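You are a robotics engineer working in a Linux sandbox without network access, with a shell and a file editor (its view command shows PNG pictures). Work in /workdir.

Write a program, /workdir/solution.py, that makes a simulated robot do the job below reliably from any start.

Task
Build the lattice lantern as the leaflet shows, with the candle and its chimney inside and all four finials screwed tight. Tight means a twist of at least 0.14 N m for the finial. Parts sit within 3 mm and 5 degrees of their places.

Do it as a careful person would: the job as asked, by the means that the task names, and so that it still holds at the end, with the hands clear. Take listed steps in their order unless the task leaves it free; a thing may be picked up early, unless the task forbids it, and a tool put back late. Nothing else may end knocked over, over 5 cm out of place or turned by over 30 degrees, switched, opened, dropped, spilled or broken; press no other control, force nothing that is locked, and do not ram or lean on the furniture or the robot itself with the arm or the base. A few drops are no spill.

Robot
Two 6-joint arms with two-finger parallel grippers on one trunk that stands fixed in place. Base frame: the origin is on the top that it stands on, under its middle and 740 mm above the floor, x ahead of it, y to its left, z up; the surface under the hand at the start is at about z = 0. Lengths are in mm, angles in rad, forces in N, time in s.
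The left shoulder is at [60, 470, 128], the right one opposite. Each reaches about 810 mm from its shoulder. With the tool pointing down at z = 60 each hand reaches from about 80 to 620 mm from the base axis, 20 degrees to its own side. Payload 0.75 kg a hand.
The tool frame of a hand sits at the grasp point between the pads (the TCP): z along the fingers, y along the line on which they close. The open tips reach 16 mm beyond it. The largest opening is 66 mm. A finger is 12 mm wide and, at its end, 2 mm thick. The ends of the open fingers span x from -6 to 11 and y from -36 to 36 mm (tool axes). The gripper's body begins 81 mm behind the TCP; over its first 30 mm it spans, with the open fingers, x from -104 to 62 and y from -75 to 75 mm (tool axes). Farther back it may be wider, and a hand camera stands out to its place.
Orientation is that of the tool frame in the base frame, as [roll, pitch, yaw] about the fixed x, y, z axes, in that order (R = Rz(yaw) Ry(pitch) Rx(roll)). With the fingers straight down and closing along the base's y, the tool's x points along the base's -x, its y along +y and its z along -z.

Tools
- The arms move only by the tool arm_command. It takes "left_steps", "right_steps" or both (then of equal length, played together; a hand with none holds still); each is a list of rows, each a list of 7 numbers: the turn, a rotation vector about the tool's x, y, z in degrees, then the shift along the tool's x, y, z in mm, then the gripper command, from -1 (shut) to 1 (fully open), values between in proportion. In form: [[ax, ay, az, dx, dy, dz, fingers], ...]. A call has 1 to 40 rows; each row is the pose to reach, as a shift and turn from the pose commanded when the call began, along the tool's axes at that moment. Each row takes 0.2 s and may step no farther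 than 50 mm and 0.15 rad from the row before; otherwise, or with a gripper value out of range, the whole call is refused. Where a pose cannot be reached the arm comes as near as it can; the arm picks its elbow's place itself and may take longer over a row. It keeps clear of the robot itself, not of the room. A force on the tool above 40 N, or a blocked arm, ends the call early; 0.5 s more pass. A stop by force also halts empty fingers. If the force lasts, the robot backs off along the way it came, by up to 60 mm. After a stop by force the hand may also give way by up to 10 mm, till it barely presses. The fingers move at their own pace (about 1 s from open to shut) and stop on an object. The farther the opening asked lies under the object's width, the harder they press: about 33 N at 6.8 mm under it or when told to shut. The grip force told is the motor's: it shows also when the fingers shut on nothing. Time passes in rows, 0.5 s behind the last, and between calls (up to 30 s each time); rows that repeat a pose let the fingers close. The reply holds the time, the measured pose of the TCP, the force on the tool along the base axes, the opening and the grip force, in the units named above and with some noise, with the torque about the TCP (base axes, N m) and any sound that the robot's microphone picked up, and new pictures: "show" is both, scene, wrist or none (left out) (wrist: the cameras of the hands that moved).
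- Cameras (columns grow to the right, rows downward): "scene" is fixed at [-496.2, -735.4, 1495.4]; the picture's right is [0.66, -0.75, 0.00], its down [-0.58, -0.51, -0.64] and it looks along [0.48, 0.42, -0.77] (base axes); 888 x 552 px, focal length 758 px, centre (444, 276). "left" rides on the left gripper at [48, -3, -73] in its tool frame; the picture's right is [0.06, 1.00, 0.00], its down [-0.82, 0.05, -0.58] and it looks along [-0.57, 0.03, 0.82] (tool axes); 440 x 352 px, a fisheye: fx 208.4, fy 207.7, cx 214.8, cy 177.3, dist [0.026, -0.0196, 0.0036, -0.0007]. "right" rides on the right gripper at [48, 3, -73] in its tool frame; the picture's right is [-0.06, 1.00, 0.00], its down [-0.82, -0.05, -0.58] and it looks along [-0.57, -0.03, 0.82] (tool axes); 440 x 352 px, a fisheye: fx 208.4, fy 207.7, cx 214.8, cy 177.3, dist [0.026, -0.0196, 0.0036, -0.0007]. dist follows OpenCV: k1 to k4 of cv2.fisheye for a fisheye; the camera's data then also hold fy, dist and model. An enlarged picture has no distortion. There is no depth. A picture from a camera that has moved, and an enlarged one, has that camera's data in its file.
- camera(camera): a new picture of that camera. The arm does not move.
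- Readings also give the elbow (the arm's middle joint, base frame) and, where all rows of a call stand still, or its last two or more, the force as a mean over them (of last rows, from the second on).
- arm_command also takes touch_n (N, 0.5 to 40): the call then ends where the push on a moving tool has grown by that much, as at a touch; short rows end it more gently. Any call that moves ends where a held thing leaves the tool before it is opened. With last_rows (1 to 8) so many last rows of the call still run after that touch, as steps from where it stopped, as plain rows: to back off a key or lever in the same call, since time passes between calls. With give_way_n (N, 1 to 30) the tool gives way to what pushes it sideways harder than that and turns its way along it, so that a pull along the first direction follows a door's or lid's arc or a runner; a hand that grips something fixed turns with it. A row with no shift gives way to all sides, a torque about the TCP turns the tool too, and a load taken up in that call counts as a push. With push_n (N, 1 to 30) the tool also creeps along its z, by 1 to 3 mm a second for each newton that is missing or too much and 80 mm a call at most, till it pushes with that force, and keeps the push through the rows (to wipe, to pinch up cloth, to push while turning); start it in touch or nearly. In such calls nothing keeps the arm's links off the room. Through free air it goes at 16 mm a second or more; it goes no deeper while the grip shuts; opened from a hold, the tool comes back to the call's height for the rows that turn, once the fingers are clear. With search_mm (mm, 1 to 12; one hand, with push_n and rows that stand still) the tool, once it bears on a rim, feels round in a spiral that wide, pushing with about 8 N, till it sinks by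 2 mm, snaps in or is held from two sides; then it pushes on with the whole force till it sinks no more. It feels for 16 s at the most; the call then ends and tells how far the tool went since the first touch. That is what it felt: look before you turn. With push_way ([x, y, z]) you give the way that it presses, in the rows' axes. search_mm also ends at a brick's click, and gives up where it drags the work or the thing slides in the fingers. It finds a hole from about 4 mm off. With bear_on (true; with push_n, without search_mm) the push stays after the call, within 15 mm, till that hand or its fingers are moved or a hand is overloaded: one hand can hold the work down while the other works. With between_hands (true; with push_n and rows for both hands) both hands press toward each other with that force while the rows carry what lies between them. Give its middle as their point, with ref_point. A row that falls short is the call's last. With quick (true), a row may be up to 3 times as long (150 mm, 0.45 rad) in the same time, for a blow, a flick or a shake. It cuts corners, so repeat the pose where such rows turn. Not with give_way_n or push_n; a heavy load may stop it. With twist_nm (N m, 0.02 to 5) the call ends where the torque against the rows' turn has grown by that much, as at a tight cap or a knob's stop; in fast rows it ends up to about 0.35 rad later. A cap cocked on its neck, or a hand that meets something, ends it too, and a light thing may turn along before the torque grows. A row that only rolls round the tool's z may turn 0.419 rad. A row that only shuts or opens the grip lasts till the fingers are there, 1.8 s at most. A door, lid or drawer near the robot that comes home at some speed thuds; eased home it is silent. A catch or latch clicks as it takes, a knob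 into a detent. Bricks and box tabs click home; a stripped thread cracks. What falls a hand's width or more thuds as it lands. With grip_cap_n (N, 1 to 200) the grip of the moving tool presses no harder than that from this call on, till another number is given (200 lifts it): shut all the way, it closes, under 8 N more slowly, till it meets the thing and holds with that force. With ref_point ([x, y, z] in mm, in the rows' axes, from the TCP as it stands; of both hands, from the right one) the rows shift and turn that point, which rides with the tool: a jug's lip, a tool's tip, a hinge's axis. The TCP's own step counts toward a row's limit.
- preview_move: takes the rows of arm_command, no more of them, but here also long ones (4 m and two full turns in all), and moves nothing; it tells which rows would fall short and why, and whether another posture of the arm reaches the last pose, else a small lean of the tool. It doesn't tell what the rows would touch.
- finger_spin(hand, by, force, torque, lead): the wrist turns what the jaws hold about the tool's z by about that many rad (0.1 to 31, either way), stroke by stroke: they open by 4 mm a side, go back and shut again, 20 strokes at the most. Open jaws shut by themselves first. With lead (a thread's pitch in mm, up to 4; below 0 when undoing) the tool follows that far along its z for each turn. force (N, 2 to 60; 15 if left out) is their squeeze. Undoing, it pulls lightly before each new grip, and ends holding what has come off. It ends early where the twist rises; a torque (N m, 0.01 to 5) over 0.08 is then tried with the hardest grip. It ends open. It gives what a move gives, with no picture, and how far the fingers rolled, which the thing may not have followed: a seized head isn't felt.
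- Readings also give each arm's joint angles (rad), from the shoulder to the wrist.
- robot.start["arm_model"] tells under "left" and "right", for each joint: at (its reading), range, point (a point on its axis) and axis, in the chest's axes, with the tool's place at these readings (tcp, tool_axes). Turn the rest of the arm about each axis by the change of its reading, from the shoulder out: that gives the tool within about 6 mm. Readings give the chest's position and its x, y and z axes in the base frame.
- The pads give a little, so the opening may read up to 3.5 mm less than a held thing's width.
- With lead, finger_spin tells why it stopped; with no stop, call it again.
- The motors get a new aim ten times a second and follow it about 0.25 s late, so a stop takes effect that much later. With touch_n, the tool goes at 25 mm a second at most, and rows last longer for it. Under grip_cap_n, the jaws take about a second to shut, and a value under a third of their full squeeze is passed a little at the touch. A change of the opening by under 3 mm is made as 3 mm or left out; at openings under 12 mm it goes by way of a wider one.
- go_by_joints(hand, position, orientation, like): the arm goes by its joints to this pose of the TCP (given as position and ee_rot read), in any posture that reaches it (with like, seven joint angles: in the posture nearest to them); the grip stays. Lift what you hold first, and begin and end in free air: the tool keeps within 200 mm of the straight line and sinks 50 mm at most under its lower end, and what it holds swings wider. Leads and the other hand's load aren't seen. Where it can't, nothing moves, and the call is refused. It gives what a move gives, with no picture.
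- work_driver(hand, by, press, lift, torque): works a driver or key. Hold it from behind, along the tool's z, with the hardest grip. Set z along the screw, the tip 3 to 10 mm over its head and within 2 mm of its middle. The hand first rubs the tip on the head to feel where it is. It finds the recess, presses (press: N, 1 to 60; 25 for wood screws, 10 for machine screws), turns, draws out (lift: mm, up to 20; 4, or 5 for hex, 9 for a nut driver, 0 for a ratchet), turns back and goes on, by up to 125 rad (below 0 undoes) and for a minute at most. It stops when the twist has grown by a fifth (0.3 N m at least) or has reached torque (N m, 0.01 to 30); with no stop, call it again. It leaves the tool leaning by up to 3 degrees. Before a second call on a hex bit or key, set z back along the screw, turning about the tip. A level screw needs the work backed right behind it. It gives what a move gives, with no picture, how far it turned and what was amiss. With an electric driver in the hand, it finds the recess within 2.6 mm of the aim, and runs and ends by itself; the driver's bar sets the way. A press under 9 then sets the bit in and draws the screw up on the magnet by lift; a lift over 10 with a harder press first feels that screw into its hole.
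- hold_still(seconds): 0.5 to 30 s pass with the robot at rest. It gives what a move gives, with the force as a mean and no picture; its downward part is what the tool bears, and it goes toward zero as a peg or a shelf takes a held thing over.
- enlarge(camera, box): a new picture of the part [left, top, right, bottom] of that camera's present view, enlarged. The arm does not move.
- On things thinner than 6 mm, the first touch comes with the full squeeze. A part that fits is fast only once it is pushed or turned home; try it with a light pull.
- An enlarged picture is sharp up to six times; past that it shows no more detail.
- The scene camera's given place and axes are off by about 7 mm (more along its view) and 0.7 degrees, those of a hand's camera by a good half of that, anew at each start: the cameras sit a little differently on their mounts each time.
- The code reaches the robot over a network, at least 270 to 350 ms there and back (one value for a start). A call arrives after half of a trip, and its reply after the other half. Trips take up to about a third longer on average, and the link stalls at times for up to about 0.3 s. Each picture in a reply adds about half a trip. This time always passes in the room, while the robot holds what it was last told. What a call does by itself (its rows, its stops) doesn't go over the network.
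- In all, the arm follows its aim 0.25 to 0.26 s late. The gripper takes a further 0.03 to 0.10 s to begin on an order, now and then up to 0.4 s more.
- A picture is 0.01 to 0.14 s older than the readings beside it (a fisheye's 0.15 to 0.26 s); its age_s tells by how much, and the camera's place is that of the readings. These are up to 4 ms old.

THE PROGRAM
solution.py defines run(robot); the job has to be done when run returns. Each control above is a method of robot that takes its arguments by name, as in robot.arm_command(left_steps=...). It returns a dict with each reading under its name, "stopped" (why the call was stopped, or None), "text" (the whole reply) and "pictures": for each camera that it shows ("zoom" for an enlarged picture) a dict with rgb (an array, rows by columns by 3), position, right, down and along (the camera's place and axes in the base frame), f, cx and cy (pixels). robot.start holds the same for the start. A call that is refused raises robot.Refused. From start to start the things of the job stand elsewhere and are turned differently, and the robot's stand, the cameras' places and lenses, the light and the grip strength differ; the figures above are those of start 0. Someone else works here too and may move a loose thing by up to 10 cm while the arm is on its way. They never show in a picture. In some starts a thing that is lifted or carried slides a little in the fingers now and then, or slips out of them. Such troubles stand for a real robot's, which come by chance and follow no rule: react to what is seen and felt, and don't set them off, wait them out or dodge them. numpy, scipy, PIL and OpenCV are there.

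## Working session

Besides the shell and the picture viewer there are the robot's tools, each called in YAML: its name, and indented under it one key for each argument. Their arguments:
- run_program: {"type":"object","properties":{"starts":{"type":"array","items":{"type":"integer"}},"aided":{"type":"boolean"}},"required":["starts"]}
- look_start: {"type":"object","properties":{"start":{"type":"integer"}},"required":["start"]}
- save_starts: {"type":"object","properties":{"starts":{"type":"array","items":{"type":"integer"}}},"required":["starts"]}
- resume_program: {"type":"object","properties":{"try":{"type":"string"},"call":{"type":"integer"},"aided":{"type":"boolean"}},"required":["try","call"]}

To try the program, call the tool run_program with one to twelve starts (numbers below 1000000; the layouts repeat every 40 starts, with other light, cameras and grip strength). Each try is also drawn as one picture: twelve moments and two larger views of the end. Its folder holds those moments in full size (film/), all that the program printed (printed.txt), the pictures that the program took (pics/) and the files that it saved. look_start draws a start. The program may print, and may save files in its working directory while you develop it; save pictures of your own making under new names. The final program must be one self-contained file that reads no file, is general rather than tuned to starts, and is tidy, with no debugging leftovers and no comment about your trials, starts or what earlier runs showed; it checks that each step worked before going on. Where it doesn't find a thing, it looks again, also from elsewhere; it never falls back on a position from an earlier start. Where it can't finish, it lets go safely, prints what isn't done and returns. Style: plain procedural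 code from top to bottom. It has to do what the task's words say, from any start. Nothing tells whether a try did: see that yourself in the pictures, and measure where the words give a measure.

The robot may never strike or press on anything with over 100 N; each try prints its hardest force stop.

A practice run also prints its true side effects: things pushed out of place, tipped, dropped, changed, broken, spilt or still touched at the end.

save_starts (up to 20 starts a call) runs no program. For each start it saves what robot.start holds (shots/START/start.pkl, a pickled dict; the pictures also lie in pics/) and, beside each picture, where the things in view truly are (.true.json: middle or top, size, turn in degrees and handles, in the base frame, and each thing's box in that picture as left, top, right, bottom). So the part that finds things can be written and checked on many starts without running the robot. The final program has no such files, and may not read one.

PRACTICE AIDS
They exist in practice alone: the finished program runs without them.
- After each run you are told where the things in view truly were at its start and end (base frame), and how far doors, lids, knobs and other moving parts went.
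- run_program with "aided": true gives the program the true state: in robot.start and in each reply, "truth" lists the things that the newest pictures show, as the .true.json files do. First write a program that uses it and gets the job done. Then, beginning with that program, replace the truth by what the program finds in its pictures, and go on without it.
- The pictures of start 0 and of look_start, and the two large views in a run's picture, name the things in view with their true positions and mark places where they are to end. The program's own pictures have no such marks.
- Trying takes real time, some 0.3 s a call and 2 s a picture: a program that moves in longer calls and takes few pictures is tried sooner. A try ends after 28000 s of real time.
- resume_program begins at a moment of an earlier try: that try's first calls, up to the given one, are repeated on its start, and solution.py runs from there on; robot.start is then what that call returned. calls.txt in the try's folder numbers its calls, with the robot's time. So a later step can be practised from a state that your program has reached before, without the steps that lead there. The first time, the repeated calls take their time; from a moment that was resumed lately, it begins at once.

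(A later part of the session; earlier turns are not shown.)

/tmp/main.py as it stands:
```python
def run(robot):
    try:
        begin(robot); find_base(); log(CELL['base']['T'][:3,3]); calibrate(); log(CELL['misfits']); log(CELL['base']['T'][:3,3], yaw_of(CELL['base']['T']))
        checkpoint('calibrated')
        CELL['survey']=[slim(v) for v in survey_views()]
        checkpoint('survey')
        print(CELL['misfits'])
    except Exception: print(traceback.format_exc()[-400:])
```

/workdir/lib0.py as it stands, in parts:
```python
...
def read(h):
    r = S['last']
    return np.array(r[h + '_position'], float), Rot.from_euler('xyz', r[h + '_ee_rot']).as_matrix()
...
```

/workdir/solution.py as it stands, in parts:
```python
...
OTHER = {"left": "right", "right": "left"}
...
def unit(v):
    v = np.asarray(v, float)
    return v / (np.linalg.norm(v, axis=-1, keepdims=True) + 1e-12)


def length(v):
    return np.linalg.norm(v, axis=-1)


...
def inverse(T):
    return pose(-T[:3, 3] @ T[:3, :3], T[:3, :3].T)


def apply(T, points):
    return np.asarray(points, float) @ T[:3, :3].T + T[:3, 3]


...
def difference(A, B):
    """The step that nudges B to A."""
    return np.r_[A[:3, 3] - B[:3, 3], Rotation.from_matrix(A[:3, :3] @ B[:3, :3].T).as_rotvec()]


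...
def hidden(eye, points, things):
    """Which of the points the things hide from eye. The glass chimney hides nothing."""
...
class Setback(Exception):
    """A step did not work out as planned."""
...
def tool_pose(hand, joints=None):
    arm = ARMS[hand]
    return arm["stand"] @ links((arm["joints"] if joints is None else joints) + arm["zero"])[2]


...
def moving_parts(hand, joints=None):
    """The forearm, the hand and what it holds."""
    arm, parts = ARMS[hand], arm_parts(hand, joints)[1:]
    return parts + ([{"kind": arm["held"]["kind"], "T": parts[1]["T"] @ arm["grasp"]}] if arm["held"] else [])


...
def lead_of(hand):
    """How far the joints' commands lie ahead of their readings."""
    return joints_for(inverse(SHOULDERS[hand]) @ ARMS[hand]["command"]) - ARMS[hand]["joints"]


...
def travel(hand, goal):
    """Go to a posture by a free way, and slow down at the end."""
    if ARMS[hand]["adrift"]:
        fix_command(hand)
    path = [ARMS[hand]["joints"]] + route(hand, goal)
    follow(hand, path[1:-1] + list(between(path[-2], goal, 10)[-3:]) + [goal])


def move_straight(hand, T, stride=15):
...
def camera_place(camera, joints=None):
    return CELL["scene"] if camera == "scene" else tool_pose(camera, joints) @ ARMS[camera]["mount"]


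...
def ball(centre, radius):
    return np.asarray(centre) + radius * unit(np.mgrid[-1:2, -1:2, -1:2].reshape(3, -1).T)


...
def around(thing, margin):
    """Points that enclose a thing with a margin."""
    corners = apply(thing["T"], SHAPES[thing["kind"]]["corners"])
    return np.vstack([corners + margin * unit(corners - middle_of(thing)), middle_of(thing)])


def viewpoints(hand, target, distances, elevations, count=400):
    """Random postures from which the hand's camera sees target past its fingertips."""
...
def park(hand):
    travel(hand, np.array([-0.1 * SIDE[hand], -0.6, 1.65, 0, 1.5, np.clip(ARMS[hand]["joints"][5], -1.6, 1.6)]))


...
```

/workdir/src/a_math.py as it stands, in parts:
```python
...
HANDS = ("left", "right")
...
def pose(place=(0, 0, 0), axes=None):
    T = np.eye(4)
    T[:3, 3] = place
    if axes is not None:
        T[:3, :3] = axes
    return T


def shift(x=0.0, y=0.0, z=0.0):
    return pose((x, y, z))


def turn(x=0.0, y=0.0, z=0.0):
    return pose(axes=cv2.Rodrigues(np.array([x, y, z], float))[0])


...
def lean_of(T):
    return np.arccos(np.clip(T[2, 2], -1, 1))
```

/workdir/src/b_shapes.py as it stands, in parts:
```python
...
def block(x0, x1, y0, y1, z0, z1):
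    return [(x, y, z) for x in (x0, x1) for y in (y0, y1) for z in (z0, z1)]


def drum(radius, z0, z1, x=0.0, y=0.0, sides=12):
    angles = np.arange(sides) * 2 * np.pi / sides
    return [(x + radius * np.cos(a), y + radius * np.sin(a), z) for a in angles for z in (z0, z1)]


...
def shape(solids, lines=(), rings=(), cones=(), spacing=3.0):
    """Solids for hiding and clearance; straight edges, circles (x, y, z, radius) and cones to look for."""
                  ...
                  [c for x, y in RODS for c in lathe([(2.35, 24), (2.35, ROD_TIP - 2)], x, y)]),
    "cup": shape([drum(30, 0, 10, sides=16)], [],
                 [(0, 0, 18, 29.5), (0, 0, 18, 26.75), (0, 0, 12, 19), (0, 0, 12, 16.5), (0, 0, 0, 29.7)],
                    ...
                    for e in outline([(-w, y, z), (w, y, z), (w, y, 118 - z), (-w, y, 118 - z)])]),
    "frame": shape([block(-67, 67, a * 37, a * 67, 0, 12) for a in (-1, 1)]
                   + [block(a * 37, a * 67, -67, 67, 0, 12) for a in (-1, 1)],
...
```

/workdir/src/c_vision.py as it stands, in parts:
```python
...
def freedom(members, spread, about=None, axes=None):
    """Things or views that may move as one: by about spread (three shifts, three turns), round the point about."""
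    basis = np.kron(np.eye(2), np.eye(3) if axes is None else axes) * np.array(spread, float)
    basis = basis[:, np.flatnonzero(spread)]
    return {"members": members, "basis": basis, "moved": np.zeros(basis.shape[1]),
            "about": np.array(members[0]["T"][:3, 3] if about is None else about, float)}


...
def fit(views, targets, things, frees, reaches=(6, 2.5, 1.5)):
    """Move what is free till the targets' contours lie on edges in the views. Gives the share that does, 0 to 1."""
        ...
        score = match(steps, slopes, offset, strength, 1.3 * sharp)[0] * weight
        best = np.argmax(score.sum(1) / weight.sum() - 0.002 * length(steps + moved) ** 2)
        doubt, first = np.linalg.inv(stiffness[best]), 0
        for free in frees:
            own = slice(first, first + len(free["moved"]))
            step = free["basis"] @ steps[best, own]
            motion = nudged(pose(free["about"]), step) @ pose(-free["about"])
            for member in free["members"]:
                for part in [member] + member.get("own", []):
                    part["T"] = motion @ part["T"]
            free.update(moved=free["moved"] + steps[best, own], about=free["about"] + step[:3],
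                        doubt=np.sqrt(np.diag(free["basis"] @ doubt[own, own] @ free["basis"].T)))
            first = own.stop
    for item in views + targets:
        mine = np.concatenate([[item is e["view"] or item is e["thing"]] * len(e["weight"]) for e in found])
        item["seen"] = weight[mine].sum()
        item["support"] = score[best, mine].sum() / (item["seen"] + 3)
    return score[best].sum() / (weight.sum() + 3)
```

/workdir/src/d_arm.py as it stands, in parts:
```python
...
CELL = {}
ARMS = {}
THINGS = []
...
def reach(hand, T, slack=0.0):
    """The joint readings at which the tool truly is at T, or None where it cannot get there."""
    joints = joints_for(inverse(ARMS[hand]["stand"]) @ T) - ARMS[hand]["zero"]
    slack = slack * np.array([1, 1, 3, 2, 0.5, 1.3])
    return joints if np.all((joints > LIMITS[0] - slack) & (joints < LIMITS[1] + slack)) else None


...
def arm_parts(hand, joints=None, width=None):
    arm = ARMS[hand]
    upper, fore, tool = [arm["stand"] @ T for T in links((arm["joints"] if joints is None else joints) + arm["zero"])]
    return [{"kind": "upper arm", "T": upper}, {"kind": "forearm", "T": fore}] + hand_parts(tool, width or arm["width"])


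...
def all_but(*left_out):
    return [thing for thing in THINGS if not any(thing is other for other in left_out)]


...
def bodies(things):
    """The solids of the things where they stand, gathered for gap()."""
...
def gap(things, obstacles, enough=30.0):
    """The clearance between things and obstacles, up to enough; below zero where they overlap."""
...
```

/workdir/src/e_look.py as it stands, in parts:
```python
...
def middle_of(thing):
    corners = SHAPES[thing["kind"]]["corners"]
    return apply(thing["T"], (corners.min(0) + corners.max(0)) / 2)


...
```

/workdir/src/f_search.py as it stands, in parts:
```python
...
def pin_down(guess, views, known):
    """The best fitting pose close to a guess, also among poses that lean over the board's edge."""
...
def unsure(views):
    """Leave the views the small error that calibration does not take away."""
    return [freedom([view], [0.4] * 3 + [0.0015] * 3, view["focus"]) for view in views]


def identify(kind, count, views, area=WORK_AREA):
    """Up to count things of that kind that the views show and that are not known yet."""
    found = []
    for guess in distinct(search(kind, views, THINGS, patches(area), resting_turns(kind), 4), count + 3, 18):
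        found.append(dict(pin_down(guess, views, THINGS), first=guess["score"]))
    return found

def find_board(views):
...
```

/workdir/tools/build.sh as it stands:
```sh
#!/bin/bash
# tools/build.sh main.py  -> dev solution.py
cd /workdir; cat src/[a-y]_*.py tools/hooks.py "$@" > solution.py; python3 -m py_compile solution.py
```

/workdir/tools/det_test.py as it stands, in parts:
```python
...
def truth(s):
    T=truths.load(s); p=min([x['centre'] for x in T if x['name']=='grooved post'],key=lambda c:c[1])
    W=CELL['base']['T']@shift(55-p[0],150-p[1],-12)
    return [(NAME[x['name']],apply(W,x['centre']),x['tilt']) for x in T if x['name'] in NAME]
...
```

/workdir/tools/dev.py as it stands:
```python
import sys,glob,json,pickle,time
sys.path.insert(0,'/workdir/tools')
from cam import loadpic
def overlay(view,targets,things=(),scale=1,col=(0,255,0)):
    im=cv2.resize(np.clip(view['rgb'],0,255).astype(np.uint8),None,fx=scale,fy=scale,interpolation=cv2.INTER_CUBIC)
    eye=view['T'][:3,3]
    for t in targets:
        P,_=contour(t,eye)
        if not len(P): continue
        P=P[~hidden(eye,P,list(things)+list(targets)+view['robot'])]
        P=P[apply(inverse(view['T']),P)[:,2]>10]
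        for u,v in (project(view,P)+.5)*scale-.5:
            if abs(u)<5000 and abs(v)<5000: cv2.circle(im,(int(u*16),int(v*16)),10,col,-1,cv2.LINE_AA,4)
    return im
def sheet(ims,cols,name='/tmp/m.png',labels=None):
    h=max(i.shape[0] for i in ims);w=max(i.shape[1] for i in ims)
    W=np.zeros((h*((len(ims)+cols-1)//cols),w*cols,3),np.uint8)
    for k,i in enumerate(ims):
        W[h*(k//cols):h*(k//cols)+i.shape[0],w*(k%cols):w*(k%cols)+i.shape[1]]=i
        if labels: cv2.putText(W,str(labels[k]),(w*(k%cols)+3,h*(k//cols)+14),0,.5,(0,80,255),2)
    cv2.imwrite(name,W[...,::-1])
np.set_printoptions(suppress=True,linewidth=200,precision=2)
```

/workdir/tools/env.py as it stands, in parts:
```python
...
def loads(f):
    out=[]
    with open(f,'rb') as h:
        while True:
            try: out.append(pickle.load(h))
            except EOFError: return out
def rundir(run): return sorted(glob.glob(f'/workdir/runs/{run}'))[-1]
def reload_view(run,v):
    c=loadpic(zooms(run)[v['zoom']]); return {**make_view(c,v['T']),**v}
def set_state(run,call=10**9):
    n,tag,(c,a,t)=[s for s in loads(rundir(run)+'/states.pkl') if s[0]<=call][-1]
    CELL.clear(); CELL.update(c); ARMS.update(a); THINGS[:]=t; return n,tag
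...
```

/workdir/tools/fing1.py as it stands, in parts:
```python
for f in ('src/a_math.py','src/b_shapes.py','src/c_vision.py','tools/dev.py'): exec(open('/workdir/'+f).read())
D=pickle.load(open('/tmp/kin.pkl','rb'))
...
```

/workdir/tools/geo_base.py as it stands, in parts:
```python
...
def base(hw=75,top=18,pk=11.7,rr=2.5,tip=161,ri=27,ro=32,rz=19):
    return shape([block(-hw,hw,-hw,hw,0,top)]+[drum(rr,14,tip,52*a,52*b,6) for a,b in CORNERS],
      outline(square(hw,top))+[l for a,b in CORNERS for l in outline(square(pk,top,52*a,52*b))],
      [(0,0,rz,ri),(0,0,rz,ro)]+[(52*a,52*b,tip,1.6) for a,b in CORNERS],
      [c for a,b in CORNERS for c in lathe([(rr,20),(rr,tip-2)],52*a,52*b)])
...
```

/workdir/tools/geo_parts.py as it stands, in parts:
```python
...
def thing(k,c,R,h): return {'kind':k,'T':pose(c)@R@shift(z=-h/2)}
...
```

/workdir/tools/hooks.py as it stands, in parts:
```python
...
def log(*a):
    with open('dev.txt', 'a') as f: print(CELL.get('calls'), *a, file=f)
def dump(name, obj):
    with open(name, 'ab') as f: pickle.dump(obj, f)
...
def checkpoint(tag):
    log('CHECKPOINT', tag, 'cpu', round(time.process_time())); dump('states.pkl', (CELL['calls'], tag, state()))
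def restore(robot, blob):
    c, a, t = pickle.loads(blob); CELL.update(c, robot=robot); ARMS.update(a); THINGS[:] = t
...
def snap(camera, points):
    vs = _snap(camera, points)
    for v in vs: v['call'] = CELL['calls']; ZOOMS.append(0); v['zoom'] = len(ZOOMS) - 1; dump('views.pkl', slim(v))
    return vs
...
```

View /tmp/m.png

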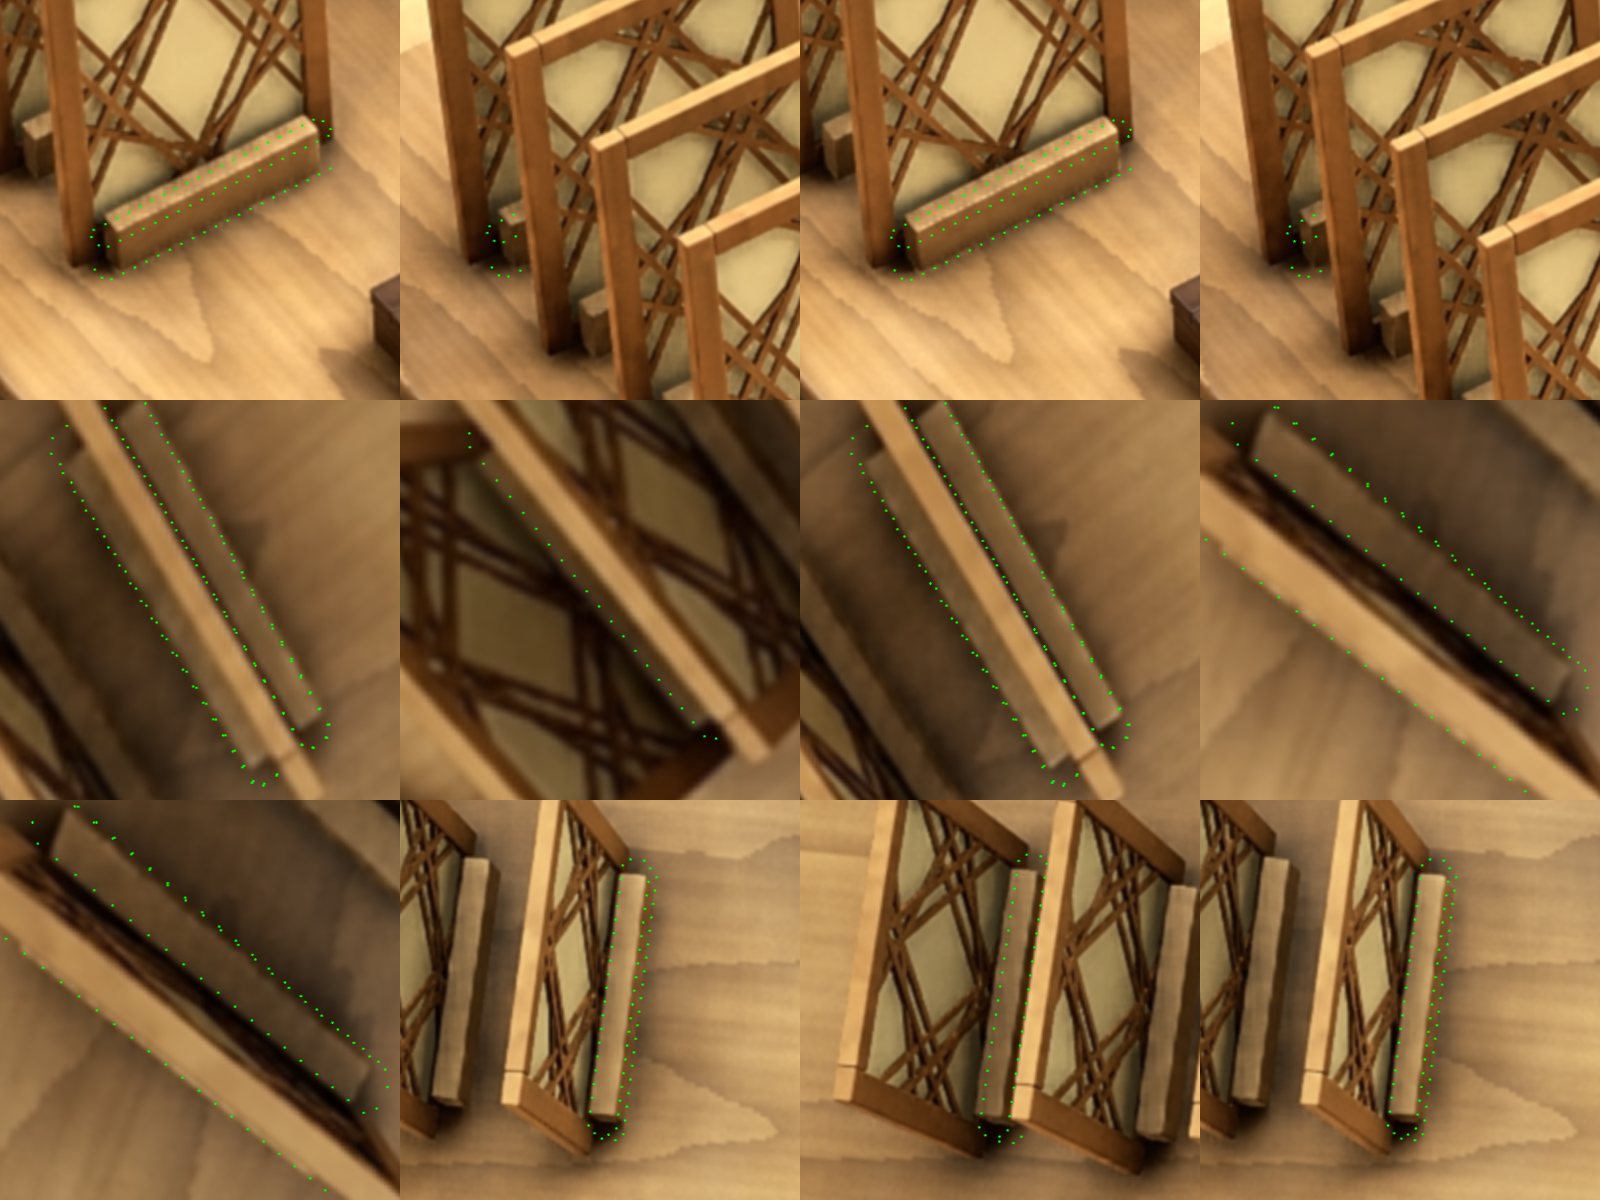

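```bash
cd /workdir && python3 - <<'E'
p='src/b_shapes.py'; s=open(p).read()
s=s.replace('''    "frame": shape([block(-67''','''    "holder": shape([block(-35, 35, a * 3.3, a * 11.3, 0, 16) for a in (-1, 1)]),
    "frame": shape([block(-67''')
s=s.replace('''"cup": shape([drum(30, 0, 10, sides=16)], [],''','''"cup": shape([drum(30, 0, 10, sides=16), drum(1, 10, 18, sides=4)], [],''')
open(p,'w').write(s)
p='src/c_vision.py'; s=open(p).read()
s=s.replace('''                for part in [member] + member.get("own", []):
                    part["T"] = motion @ part["T"]
''','''                member["T"] = motion @ member["T"]
''')
open(p,'w').write(s)
p='src/f_search.py'; s=open(p).read()
s=s.replace('''    return [freedom([view], [0.4] * 3 + [0.0015] * 3, view["focus"]) for view in views]''','''    return [freedom([view], [0.4] * 3 + [0.0015] * 3, view["focus"]) for view in views]


def refit(views, targets, frees, reaches):
    """Fit the targets among all known things, and leave the views where they were believed to be."""
    support = fit(views, targets, THINGS, frees + unsure(views), reaches)
    for view in views:
        view["T"] = view["believed"]
    return support''')
open(p,'w').write(s)
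E
cat > src/g_grasp.py <<'E'

# ---------------------------------------------------------------- choosing grasps

PAD = np.array([3.0, 0.0, 10.0])
PARTS = {  # width between the pads, squeeze, equal turns round the axis, spots to pinch, tilts of the hand in degrees
    "cup": (60, 20, 24, [(0, 0, 12)], range(-30, 41, 10)),
    "candle": (32, 15, 24, [(0, 0, 49)], range(-70, 71, 10)),
    "chimney": (52, 15, 24, [(0, 0, 92)], range(-70, 71, 10)),
    "post": (22, 33, 4, [(0, 0, 115)], range(-65, 66, 5)),
    "panel": (5, 33, 2, [(x, 0, 112) for x in (0, -25, 25)], range(-70, 71, 10)),
    "frame": (30, 33, 4, [(0, 52, 7.5), (0, -52, 7.5)], range(-30, 31, 10)),
    "hood": (23, 25, 4, [(0, 0, 42)], range(-30, 41, 10)),
    "finial": (22, 25, 24, [(0, 0, 7)], range(-70, 71, 10))}
LIFT = 45.0


def pinch(spot, tilt):
    """The tool's pose, in a thing's own axes, with the pads at spot and the hand tilted from above."""
    return pose(spot) @ turn(y=np.pi + np.radians(tilt)) @ pose(-PAD)


def comfort(joints):
    """Zero for a posture well within the arm's reach, and less near its limits."""
    return -30 * max(0, 1.0 - joints[2]) - 15 * max(0, 0.6 - joints[4]) - abs(joints[3]) ** 2 - 0.3 * abs(joints[5])


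def surroundings(*left_out):
    """The solids of everything else, and of the loose things alone."""
    others = all_but(*left_out)
    return bodies(others), bodies([thing for thing in others if thing["kind"] not in ("room", "board")])


def merit(hand, tool, heights, opening, solids):
    """How good it is to move the hand straight up or down through these heights above the pose tool."""
    poses = [shift(z=height) @ tool for height in heights]
    postures = [reach(hand, T) for T in poses] if abs(tool[2, 1]) < 0.14 else [None]
    if any(joints is None for joints in postures) or np.ptp(postures, axis=0).max() > 1.2:
        return -np.inf
    room = 20.0
    for joints in postures:
        parts = arm_parts(hand, joints, opening)
        room = min(gap(parts[1:3], solids[0], room), gap(parts[3:], solids[1], room) + 3)
        if room < 4 or gap(parts[3:], solids[0], 0) < 0:
            return -np.inf
    return 12 * np.log(room / 20) + min(map(comfort, postures))


def best_turn(hand, kind, grip, T, heights, spare, solids):
    """Of the poses in which a thing at T looks the same, the one that suits the grip best, with its merit."""
    width, _, turns, _, _ = PARTS[kind]
    poses = [T @ turn(z=2 * np.pi * k / turns) for k in range(turns)]
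    merits = [merit(hand, S @ grip, heights, min(66, width + spare), solids) for S in poses]
    return max(merits), poses[np.argmax(merits)]


def plan_move(thing, goal, hover, drops=(0,), hands=HANDS):
    """The best way to take a thing and lower it to goal from hover mm above; it may be let go some drop higher."""
    kind, solids, plans = thing["kind"], surroundings(thing), [{"merit": -np.inf}]
    for hand, spot, tilt in product(hands, *PARTS[kind][3:]):
        grip = pinch(spot, tilt)
        taking, start = best_turn(hand, kind, grip, thing["T"], (0, LIFT / 2, LIFT), 14, solids)
        for drop in drops if taking > -np.inf else ():
            giving, end = best_turn(hand, kind, grip, goal, np.linspace(drop, hover, 4), 8, solids)
            plans.append({"merit": taking + giving - 0.4 * drop - 0.04 * abs(tilt - 15), "hand": hand, "thing": thing,
                          "grip": grip, "start": start, "end": end, "drop": drop, "tilt": tilt})
    return max(plans, key=lambda plan: plan["merit"])

E
sed -i '1i from itertools import product\n' src/a_math.py
cat > tools/mkstate.py <<'E'
exec(open('/workdir/tools/det_test.py').read().split("if __name__")[0])
run=sys.argv[1]; s=int(run.split('start')[1]); n,tag=set_state(run); V=[reload_view(run,v) for v in CELL.pop('survey')]; TR=truth(s)
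THINGS[1:]=[CELL['base']]; find_board(V)
for k,c,tl in sorted(TR,key=lambda t:t[0]=='finial'):
    g={'kind':k,'T':np.eye(4)}; g['T']=pose(c-middle_of(g))
    if k not in('post','panel','chimney') or tl: g=pin_down(g,V,THINGS)
    print(k,middle_of(g)-c,round(np.degrees(lean_of(g['T']))),tl)
    THINGS.append({'kind':k,'T':g['T']})
    if k=='panel': THINGS.append({'kind':'holder','T':g['T']})
pickle.dump((n,'things',(dict(CELL),ARMS,THINGS)),open(rundir(run)+'/states.pkl','ab'))
E
python3 tools/mkstate.py 013_start3
cat > /tmp/pl.py <<'E'
exec(open('/workdir/tools/env.py').read())
set_state('013_start3'); base=CELL['base']
if len(sys.argv)>1: base['T']=shift(float(sys.argv[1]),float(sys.argv[2]),12)@turn(z=np.radians(float(sys.argv[3])))
steps=[('cup',shift(z=22),130,(0,)),('candle',shift(z=25),90,(0,)),('chimney',shift(z=25),85,(0,))]
steps+=[('post',shift(x,y,18),157,(0,10,20,30)) for x,y in ((52,-52),(-52,-52),(52,52),(-52,52))]
steps+=[('panel',turn(z=a*np.pi/2)@shift(0,-52,22),135,(0,10,20,30)) for a in (0,1,3,2)]
steps+=[('frame',shift(z=143),32,(0,)),('hood',shift(z=149),45,(0,))]
for kind,seat,hover,drops in steps:
    t=time.time()
    P=[plan_move(th,base['T']@seat,hover,drops) for th in THINGS if th['kind']==kind and 'seat' not in th]
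    p=max(P,key=lambda p:p['merit'])
    print(kind,[round(q['merit'],1) for q in P],p.get('hand'),p.get('tilt'),p.get('drop'),round(time.time()-t,1),end=' ')
    if 'hand' in p:
        print(reach(p['hand'],p['start']@p['grip']),reach(p['hand'],shift(z=hover)@p['end']@p['grip'])); p['thing'].update(T=p['end'],seat=seat)
    else: print()
E
python3 /tmp/pl.py; python3 /tmp/pl.py 300 0 0;  python3 /tmp/pl.py 280 10 -10
```

```text
post [0. 0. 0.] 0 0
panel [0. 0. 0.] 0 0
post [0. 0. 0.] 0 0
panel [0. 0. 0.] 0 0
post [0. 0. 0.] 0 0
panel [0. 0. 0.] 0 0
post [0. 0. 0.] 0 0
panel [0. 0. 0.] 0 0
cup [0.26 0.35 0.51] 0 0
candle [ 0.01  0.11 -0.91] 1 0
chimney [0. 0. 0.] 0 0
frame [ 0.08  0.11 -0.6 ] 0 0
hood [-0.67 -0.2   2.02] 0 0
finial [ 0.23 -0.03  0.28] 101 102
finial [ 0.12 -0.02  0.1 ] 102 102
finial [-0.56  0.11 -0.34] 102 102
cup [np.float64(-16.8)] right 10 0 0.3 [ 1.31  0.24  1.94 -0.1   1.1  -0.7 ] [1.01 0.59 0.85 0.12 1.57 2.61]
candle [np.float64(-11.3)] right -10 0 0.6 [ 1.01  0.06  2.05  0.04  0.89 -0.03] [ 1.02  0.62  0.79  0.12  1.59 -0.52]
chimney [np.float64(-1.7)] right 20 0 0.5 [ 0.58 -0.1   2.13  0.05  1.48  0.07] [ 1.09  0.43  1.03 -0.08  1.37 -2.81]
post [np.float64(-17.6), np.float64(-23.0), np.float64(-25.2), np.float64(-39.2)] left 50 20 0.9 [ 0.06  0.04  2.12 -0.94  1.25 -1.04] [-0.83  0.43  0.95 -0.62  1.14 -2.28]
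post [np.float64(-8.1), np.float64(-11.0), np.float64(-11.0)] left 35 0 0.8 [-0.23  0.    2.02 -0.69  1.08 -1.45] [-1.06  0.34  0.96 -0.3   1.32 -2.6 ]
post [np.float64(-6.9), np.float64(-9.8)] left 35 0 0.7 [-0.39  0.05  1.95 -0.69  1.01 -1.58] [-0.73  0.26  1.07 -0.46  1.4  -2.28]
post [np.float64(-4.8)] left 15 0 0.4 [-0.68  0.48  1.21 -0.17  1.66 -0.64] [-1.01  0.23  1.   -0.15  1.69 -2.58]
panel [np.float64(-29.3), np.float64(-29.4), np.float64(-29.4), np.float64(-29.4)] left 70 30 0.9 [-1.8  -0.2   2.69  1.17  1.43  0.67] [-1.48  0.57  0.98  1.21  1.5   1.65]
panel [np.float64(-16.0), np.float64(-16.0), np.float64(-16.0)] left -40 0 0.9 [-0.61  0.17  1.83 -0.39  1.74  2.63] [-0.79  0.36  1.02 -0.5   1.27  0.84]
panel [np.float64(-6.1), np.float64(-6.1)] left 20 0 0.7 [-0.8   0.09  1.83 -0.26  1.49 -0.71] [-1.06  0.33  0.95 -0.18  1.56 -2.62]
panel [np.float64(-7.8)] left 30 0 0.4 [-0.82  0.28  1.62 -0.38  1.63 -0.73] [-1.19  0.29  1.06  0.47  1.59  2.04]
frame [np.float64(-4.7)] right -10 0 0.1 [ 0.58  0.54  1.47  0.21  1.07 -1.19] [ 1.06  0.47  0.99 -0.12  1.61  1.07]
hood [np.float64(-2.0)] right 30 0 0.0 [ 0.65  0.23  1.95 -0.52  1.19 -1.02] [0.94 0.36 1.08 0.34 1.3  2.5 ]
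cup [np.float64(-12.3)] right 10 0 0.4 [ 1.31  0.24  1.94 -0.1   1.1  -0.7 ] [1.05 0.49 1.02 0.11 1.49 2.64]
candle [np.float64(-5.7)] right -10 0 0.6 [ 1.01  0.06  2.05  0.04  0.89 -0.03] [ 1.06  0.51  0.98  0.11  1.51 -0.49]
chimney [np.float64(-1.7)] right 20 0 0.5 [ 0.58 -0.1   2.13  0.05  1.48  0.07] [ 1.14  0.35  1.16 -0.1   1.33 -2.76]
post [np.float64(-14.9), np.float64(-20.3), np.float64(-22.3), np.float64(-31.5)] left 45 10 1.0 [ 0.02  0.01  2.09 -0.86  1.22 -1.13] [-0.9   0.43  0.89 -0.5   1.21 -2.4 ]
post [np.float64(-7.2), np.float64(-10.0), np.float64(-10.1)] left 35 0 0.8 [-0.23  0.    2.02 -0.69  1.08 -1.45] [-1.12  0.32  0.99 -0.27  1.29 -2.66]
post [np.float64(-6.8), np.float64(-8.8)] left 30 0 0.7 [-0.43  0.06  1.91 -0.57  1.02 -1.7 ] [-0.81  0.26  1.03 -0.36  1.46 -2.38]
post [np.float64(-4.8)] left 15 0 0.4 [-0.68  0.48  1.21 -0.17  1.66 -0.64] [-1.08  0.21  1.04 -0.13  1.67 -2.65]
panel [np.float64(-31.2), np.float64(-31.3), np.float64(-31.3), np.float64(-31.3)] left 70 30 0.9 [-1.8  -0.2   2.69  1.17  1.43  0.67] [-1.53  0.61  0.92  1.21  1.56  1.66]
panel [np.float64(-13.2), np.float64(-13.3), np.float64(-13.3)] left 30 0 1.0 [-0.65  0.09  1.88 -0.32  1.61 -0.55] [-0.89  0.42  0.87 -0.33  1.45 -2.45]
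panel [np.float64(-5.1), np.float64(-5.2)] left 20 0 0.7 [-0.8   0.09  1.83 -0.26  1.49 -0.71] [-1.12  0.31  0.99 -0.16  1.54 -2.68]
panel [np.float64(-7.8)] left 30 0 0.4 [-0.82  0.28  1.62 -0.38  1.63 -0.73] [-1.26  0.29  1.06  0.49  1.62  1.98]
frame [np.float64(-2.7)] right 0 0 0.1 [0.6  0.38 1.73 0.03 1.04 0.48] [1.03 0.45 1.   0.03 1.7  1.05]
hood [np.float64(-1.8)] right 20 0 0.0 [ 0.36  0.37  1.66  0.02  1.48 -0.01] [1.01 0.39 0.98 0.21 1.49 2.61]
cup [np.float64(-12.2)] right -10 0 0.4 [ 1.29  0.1   2.15 -0.14  0.8   0.9 ] [ 1.11  0.5   1.    0.08  1.49 -0.26]
candle [np.float64(-5.0)] right -10 0 0.6 [ 1.01  0.06  2.05  0.04  0.89 -0.03] [ 1.11  0.5   1.    0.08  1.49 -0.26]
chimney [np.float64(-1.7)] right 20 0 0.5 [ 0.58 -0.1   2.13  0.05  1.48  0.07] [ 1.21  0.38  1.11 -0.17  1.38 -2.51]
post [np.float64(-14.6), np.float64(-19.9), np.float64(-19.2), np.float64(-30.2)] left 45 10 1.0 [ 0.02  0.01  2.09 -0.86  1.22 -1.13] [-0.91  0.42  0.9  -0.59  1.28 -2.25]
post [np.float64(-6.9), np.float64(-8.9), np.float64(-9.4)] left 35 0 0.9 [-0.23  0.    2.02 -0.69  1.08 -1.45] [-1.12  0.23  1.11 -0.36  1.3  -2.48]
post [np.float64(-6.2), np.float64(-8.3)] left 35 0 0.7 [-0.39  0.05  1.95 -0.69  1.01 -1.58] [-1.18  0.26  1.08  0.5   1.48  2.2 ]
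post [np.float64(-4.1)] left 15 0 0.4 [-0.68  0.48  1.21 -0.17  1.66 -0.64] [-1.26  0.22  1.03  0.22  1.78  2.15]
panel [np.float64(-21.9), np.float64(-22.0), np.float64(-22.1), np.float64(-22.2)] left 50 20 1.1 [-0.44  0.29  1.77 -0.36  1.89 -0.37] [-1.51  0.43  1.    0.83  1.49  1.86]
panel [np.float64(-13.0), np.float64(-13.1), np.float64(-13.1)] left 30 0 1.0 [-0.65  0.09  1.88 -0.32  1.61 -0.55] [-0.89  0.41  0.88 -0.4   1.5  -2.29]
panel [np.float64(-4.6), np.float64(-4.7)] left 20 0 0.7 [-0.8   0.09  1.83 -0.26  1.49 -0.71] [-1.12  0.23  1.1  -0.21  1.53 -2.5 ]
panel [np.float64(-5.4)] left -20 0 0.4 [-1.22 -0.04  1.97  0.35  1.12 -1.33] [-1.18  0.27  1.04  0.28  1.65 -0.92]
frame [np.float64(-2.7)] right 0 0 0.1 [0.6  0.38 1.73 0.03 1.04 0.48] [1.1  0.43 1.04 0.03 1.68 1.29]
hood [np.float64(-1.1)] right 20 0 0.0 [ 0.36  0.37  1.66  0.02  1.48 -0.01] [1.09 0.36 1.02 0.13 1.44 2.86]
```

```bash
cd /workdir && cat > src/h_handle.py <<'E'

# ---------------------------------------------------------------- taking things and putting them in place

def miss(hand, T, point):
    """How far a point (tool frame) is from where it would be with the tool at T."""
    return difference(T @ pose(point), tool_pose(hand) @ pose(point))


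def steer(hand, T, point, within, tries=6):
    for _ in range(tries):
        error = miss(hand, T, point)
        if length(error * (1, 1, 0.25, 25, 25, 40)) < within:
            break
        servo(hand, T, point)


def look_at(points, cameras):
    return [view for camera in cameras for view in snap(camera, points)]


def take(plan):
    hand, thing = plan["hand"], plan["thing"]
    arm, (width, squeeze) = ARMS[hand], PARTS[thing["kind"]][:2]
    thing["T"], arm["opening"] = plan["start"], min(66.0, width + 14.0)
    travel(hand, reach(hand, shift(z=LIFT) @ thing["T"] @ plan["grip"]))
    views = look_at(around(thing, 15), (hand, "scene"))
    if refit(views, [thing], [freedom([thing], [2, 2, 0.3, 0.01, 0.01, 0.04])], (6, 2.5, 1.5)) < 0.3:
        raise Setback(f"the {thing['kind']} is not where it was")
    tool = thing["T"] @ plan["grip"]
    move_straight(hand, shift(z=18) @ tool)
    steer(hand, shift(z=16) @ tool, PAD, 1.2, 3)
    move_straight(hand, shift(z=2) @ tool, 6)
    steer(hand, tool, PAD, 0.7, 3)
    set_fingers(hand, 0, squeeze)
    if not -4.5 < arm["width"] - width < 3:
        raise Setback(f"the fingers missed the {thing['kind']}")
    arm.update(held=thing, grasp=inverse(tool_pose(hand)) @ thing["T"])
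    move_straight(hand, shift(z=LIFT) @ tool, 8)


def watch(hand, focus, radius, postures):
    """Bring the idle hand to where it sees the focus from the side, clear of the other arm in these postures."""
    other = [part for joints in postures for part in moving_parts(OTHER[hand], joints)]
    obstacles, sights = bodies(THINGS + other), all_but(ARMS[OTHER[hand]]["held"]) + other[:4]
    first = unit((camera_place(OTHER[hand], postures[0])[:3, 3] - focus)[:2])

    def worth(joints):
        eye = camera_place(hand, joints)[:3, 3]
        room = gap(moving_parts(hand, joints), obstacles, 45)
        return (min(room - 45, 5 * (room - 30)) / 10 - 6 * hidden(eye, ball(focus, radius), sights).mean() + comfort(joints) / 3
                - 2 * (unit((eye - focus)[:2]) @ first) ** 2 - length(eye - focus) / 60)

    travel(hand, max(viewpoints(hand, focus, (150, 330), (0.3, 0.9), 1000), key=worth))


def measure(hand, goal, entry, wide):
    """Find where the held thing and the lantern are, in the same pictures."""
    arm, base = ARMS[hand], CELL["base"]
    thing, seated = arm["held"], [thing for thing in THINGS if "seat" in thing]
    points = np.vstack([around(thing, 12), ball(apply(goal, (0, 0, entry - 10)), 45)])
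    views = look_at(points, (hand, OTHER[hand], "scene"))
    loose = freedom([thing], np.array([2, 1, 2, 0.02, 0.05, 0.02]) * (1 if wide else 0.3), apply(tool_pose(hand), PAD), tool_pose(hand)[:3, :3])
    refit(views, [thing, base] + seated, [loose, freedom([base] + seated, [1, 1, 0, 0, 0, 0.01])], (8, 2.5, 1.5) if wide else (2.5, 1.5))
    arm["grasp"] = inverse(tool_pose(hand)) @ thing["T"]


def put(plan, seat, entry, hover):
    hand, thing, base = plan["hand"], plan["thing"], CELL["base"]
    arm = ARMS[hand]

    def tool(height):
        return base["T"] @ seat @ shift(z=height) @ inverse(arm["grasp"])

    travel(hand, reach(hand, tool(hover), 0.1))
    watch(OTHER[hand], apply(base["T"] @ seat, (0, 0, entry + 10)), 25, [reach(hand, tool(h), 0.1) for h in (entry, plan["drop"], hover)])
    measure(hand, base["T"] @ seat, entry, True)
    move_straight(hand, tool(entry + 9), 8)
    steer(hand, tool(entry + 5), arm["grasp"][:3, 3], 0.8)
    measure(hand, base["T"] @ seat, entry, False)
    steer(hand, tool(entry + 2), arm["grasp"][:3, 3], 0.3)
    for k in range(6):
        servo(hand, tool(max(entry - 1.5 * k, -1)), arm["grasp"][:3, 3], 0.8)
    if entry > 20:
        move_straight(hand, tool(plan["drop"] + 8), 6)
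        for k in range(6):
            servo(hand, tool(plan["drop"] + 6 - 1.5 * k), arm["grasp"][:3, 3], 0.8)
    else:
        for k in range(3):
            servo(hand, tool(-1), arm["grasp"][:3, 3], 0.8)
    measure(hand, base["T"] @ seat, 0, False)
    set_fingers(hand, PARTS[thing["kind"]][0] + 8)
    arm["held"], thing["seat"] = None, seat
    move_straight(hand, tool(hover), 10)
    thing["T"] = base["T"] @ seat
    views = look_at(around(thing, 25), (hand, OTHER[hand], "scene"))
    seated = [thing for thing in THINGS if "seat" in thing]
    refit(views, [base] + seated, [freedom([thing], [1, 1, 2, 0.02, 0.02, 0.03]), freedom([base] + seated, [1, 1, 0, 0, 0, 0.01])], (6, 2.5, 1.5))
    log("RESULT", thing["kind"], difference(thing["T"], base["T"] @ seat) * [1, 1, 1, 57.3, 57.3, 57.3])
    park(OTHER[hand])

E
cat >> tools/hooks.py <<'E'
DEG = np.array([1, 1, 1, 57.3, 57.3, 57.3])
_servo = servo
def servo(hand, T, point, *a, **k):
    e0 = miss(hand, T, point); r = _servo(hand, T, point, *a, **k); e1 = miss(hand, T, point)
    log('  servo', np.round(e0[:3], 1), '->', np.round(e1 * DEG, 1), 'z %.1f' % apply(tool_pose(hand), point)[2], 'lead', np.round(lead_of(hand) * 1000).astype(int), 'F', np.round(CELL['reply'][hand + '_ft_force']).astype(int))
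    return r
_set_fingers = set_fingers
def set_fingers(hand, *a, **k):
    _set_fingers(hand, *a, **k); log('  fingers', hand, a, ARMS[hand]['width'], CELL['reply'][hand + '_grasp_force'], CELL['reply'].get('sound', ''))
E
cat > tools/resume.py <<'E'
# tools/resume.py RUN TAG main.py -> dev solution.py that restores that checkpoint
exec(open('/workdir/tools/env.py').read())
import base64,zlib,subprocess
run,tag,main=sys.argv[1:4]
n,tag,st=[s for s in loads(rundir(run)+'/states.pkl') if s[1]==tag or str(s[0])==tag][-1]
open('/tmp/blob.py','w').write('import base64, zlib\nBLOB = zlib.decompress(base64.b64decode(%r))\n'%base64.b64encode(zlib.compress(pickle.dumps(st))))
subprocess.run(['/workdir/tools/build.sh','/tmp/blob.py',main]); print('resume',os.path.basename(rundir(run)),'call',n)
E
cat > /tmp/m1.py <<'E'
def run(robot):
    try:
        restore(robot, BLOB); base=CELL['base']
        steps=[('cup',shift(z=22),4,130,(0,)),('candle',shift(z=25),9,90,(0,)),('chimney',shift(z=25),15,85,(0,))]
        for kind,seat,entry,hover,drops in steps:
            plan=max([plan_move(th,base['T']@seat,hover,drops) for th in THINGS if th['kind']==kind and 'seat' not in th],key=lambda p:p['merit'])
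            log('PLAN',kind,plan['hand'],plan['tilt'],plan['drop'],plan['merit'])
            seat=inverse(base['T'])@plan['end']
            take(plan); put(plan,seat,entry,hover); checkpoint(kind)
    except Exception: print(traceback.format_exc()[-600:])
E
python3 tools/resume.py 013_start3 things /tmp/m1.py
```

```text
resume 013_start3 call 65
```

resume_program:
  try: "013_start3"
  call: 65

```text
start 3: the program ran to its end; ended at 355 s after 130 calls; force stops 0; side effects: none; picture: runs/014_start3/film.png
truly, at the start (base frame, mm): grooved post middle [380.0, 325.0, 75.0], turned -90.0 degrees; lattice panel middle [240.0, 295.0, 71.0], turned 0.0 degrees; grooved post middle [380.0, 270.0, 75.0], turned -90.0 degrees; lattice panel middle [240.0, 250.0, 71.0], turned 0.0 degrees; grooved post middle [380.0, 215.0, 75.0], turned -90.0 degrees; lattice panel middle [240.0, 205.0, 71.0], turned 0.0 degrees; grooved post middle [380.0, 160.0, 75.0], turned -90.0 degrees; lattice panel middle [240.0, 160.0, 71.0], turned 0.0 degrees; candle cup middle [170.0, -141.0, 21.0], turned 124.0 degrees; pillar candle middle [246.0, -158.0, 42.0], turned -104.0 degrees; chimney middle [241.0, -341.0, 65.0], turned 109.0 degrees; top frame middle [396.0, -176.0, 18.0], turned -172.0 degrees; copper hood middle [393.0, -340.0, 38.0], turned 112.0 degrees; finial middle [136.0, -8.0, 9.0], turned -170.0 degrees; finial middle [123.0, -271.0, 9.0], turned 176.0 degrees; finial middle [122.0, -319.0, 9.0], turned 15.0 degrees
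truly, at the end (base frame, mm): grooved post middle [380.0, 325.0, 75.0], turned -90.0 degrees; lattice panel middle [240.0, 295.0, 71.0], turned 0.0 degrees; grooved post middle [380.0, 270.0, 75.0], turned -90.0 degrees; lattice panel middle [240.0, 250.0, 71.0], turned 0.0 degrees; grooved post middle [380.0, 215.0, 75.0], turned -90.0 degrees; lattice panel middle [240.0, 205.0, 71.0], turned 0.0 degrees; grooved post middle [380.0, 160.0, 75.0], turned -90.0 degrees; lattice panel middle [240.0, 160.0, 71.0], turned 0.0 degrees; candle cup middle [325.0, 10.0, 43.0], turned -85.0 degrees; pillar candle middle [325.0, 11.0, 68.0], turned -73.0 degrees; chimney middle [326.0, 10.0, 91.0], turned -56.0 degrees; top frame middle [396.0, -176.0, 18.0], turned -172.0 degrees; copper hood middle [393.0, -340.0, 38.0], turned 112.0 degrees; finial middle [136.0, -8.0, 9.0], turned -170.0 degrees; finial middle [123.0, -271.0, 9.0], turned 176.0 degrees; finial middle [122.0, -319.0, 9.0], turned 15.0 degrees
```

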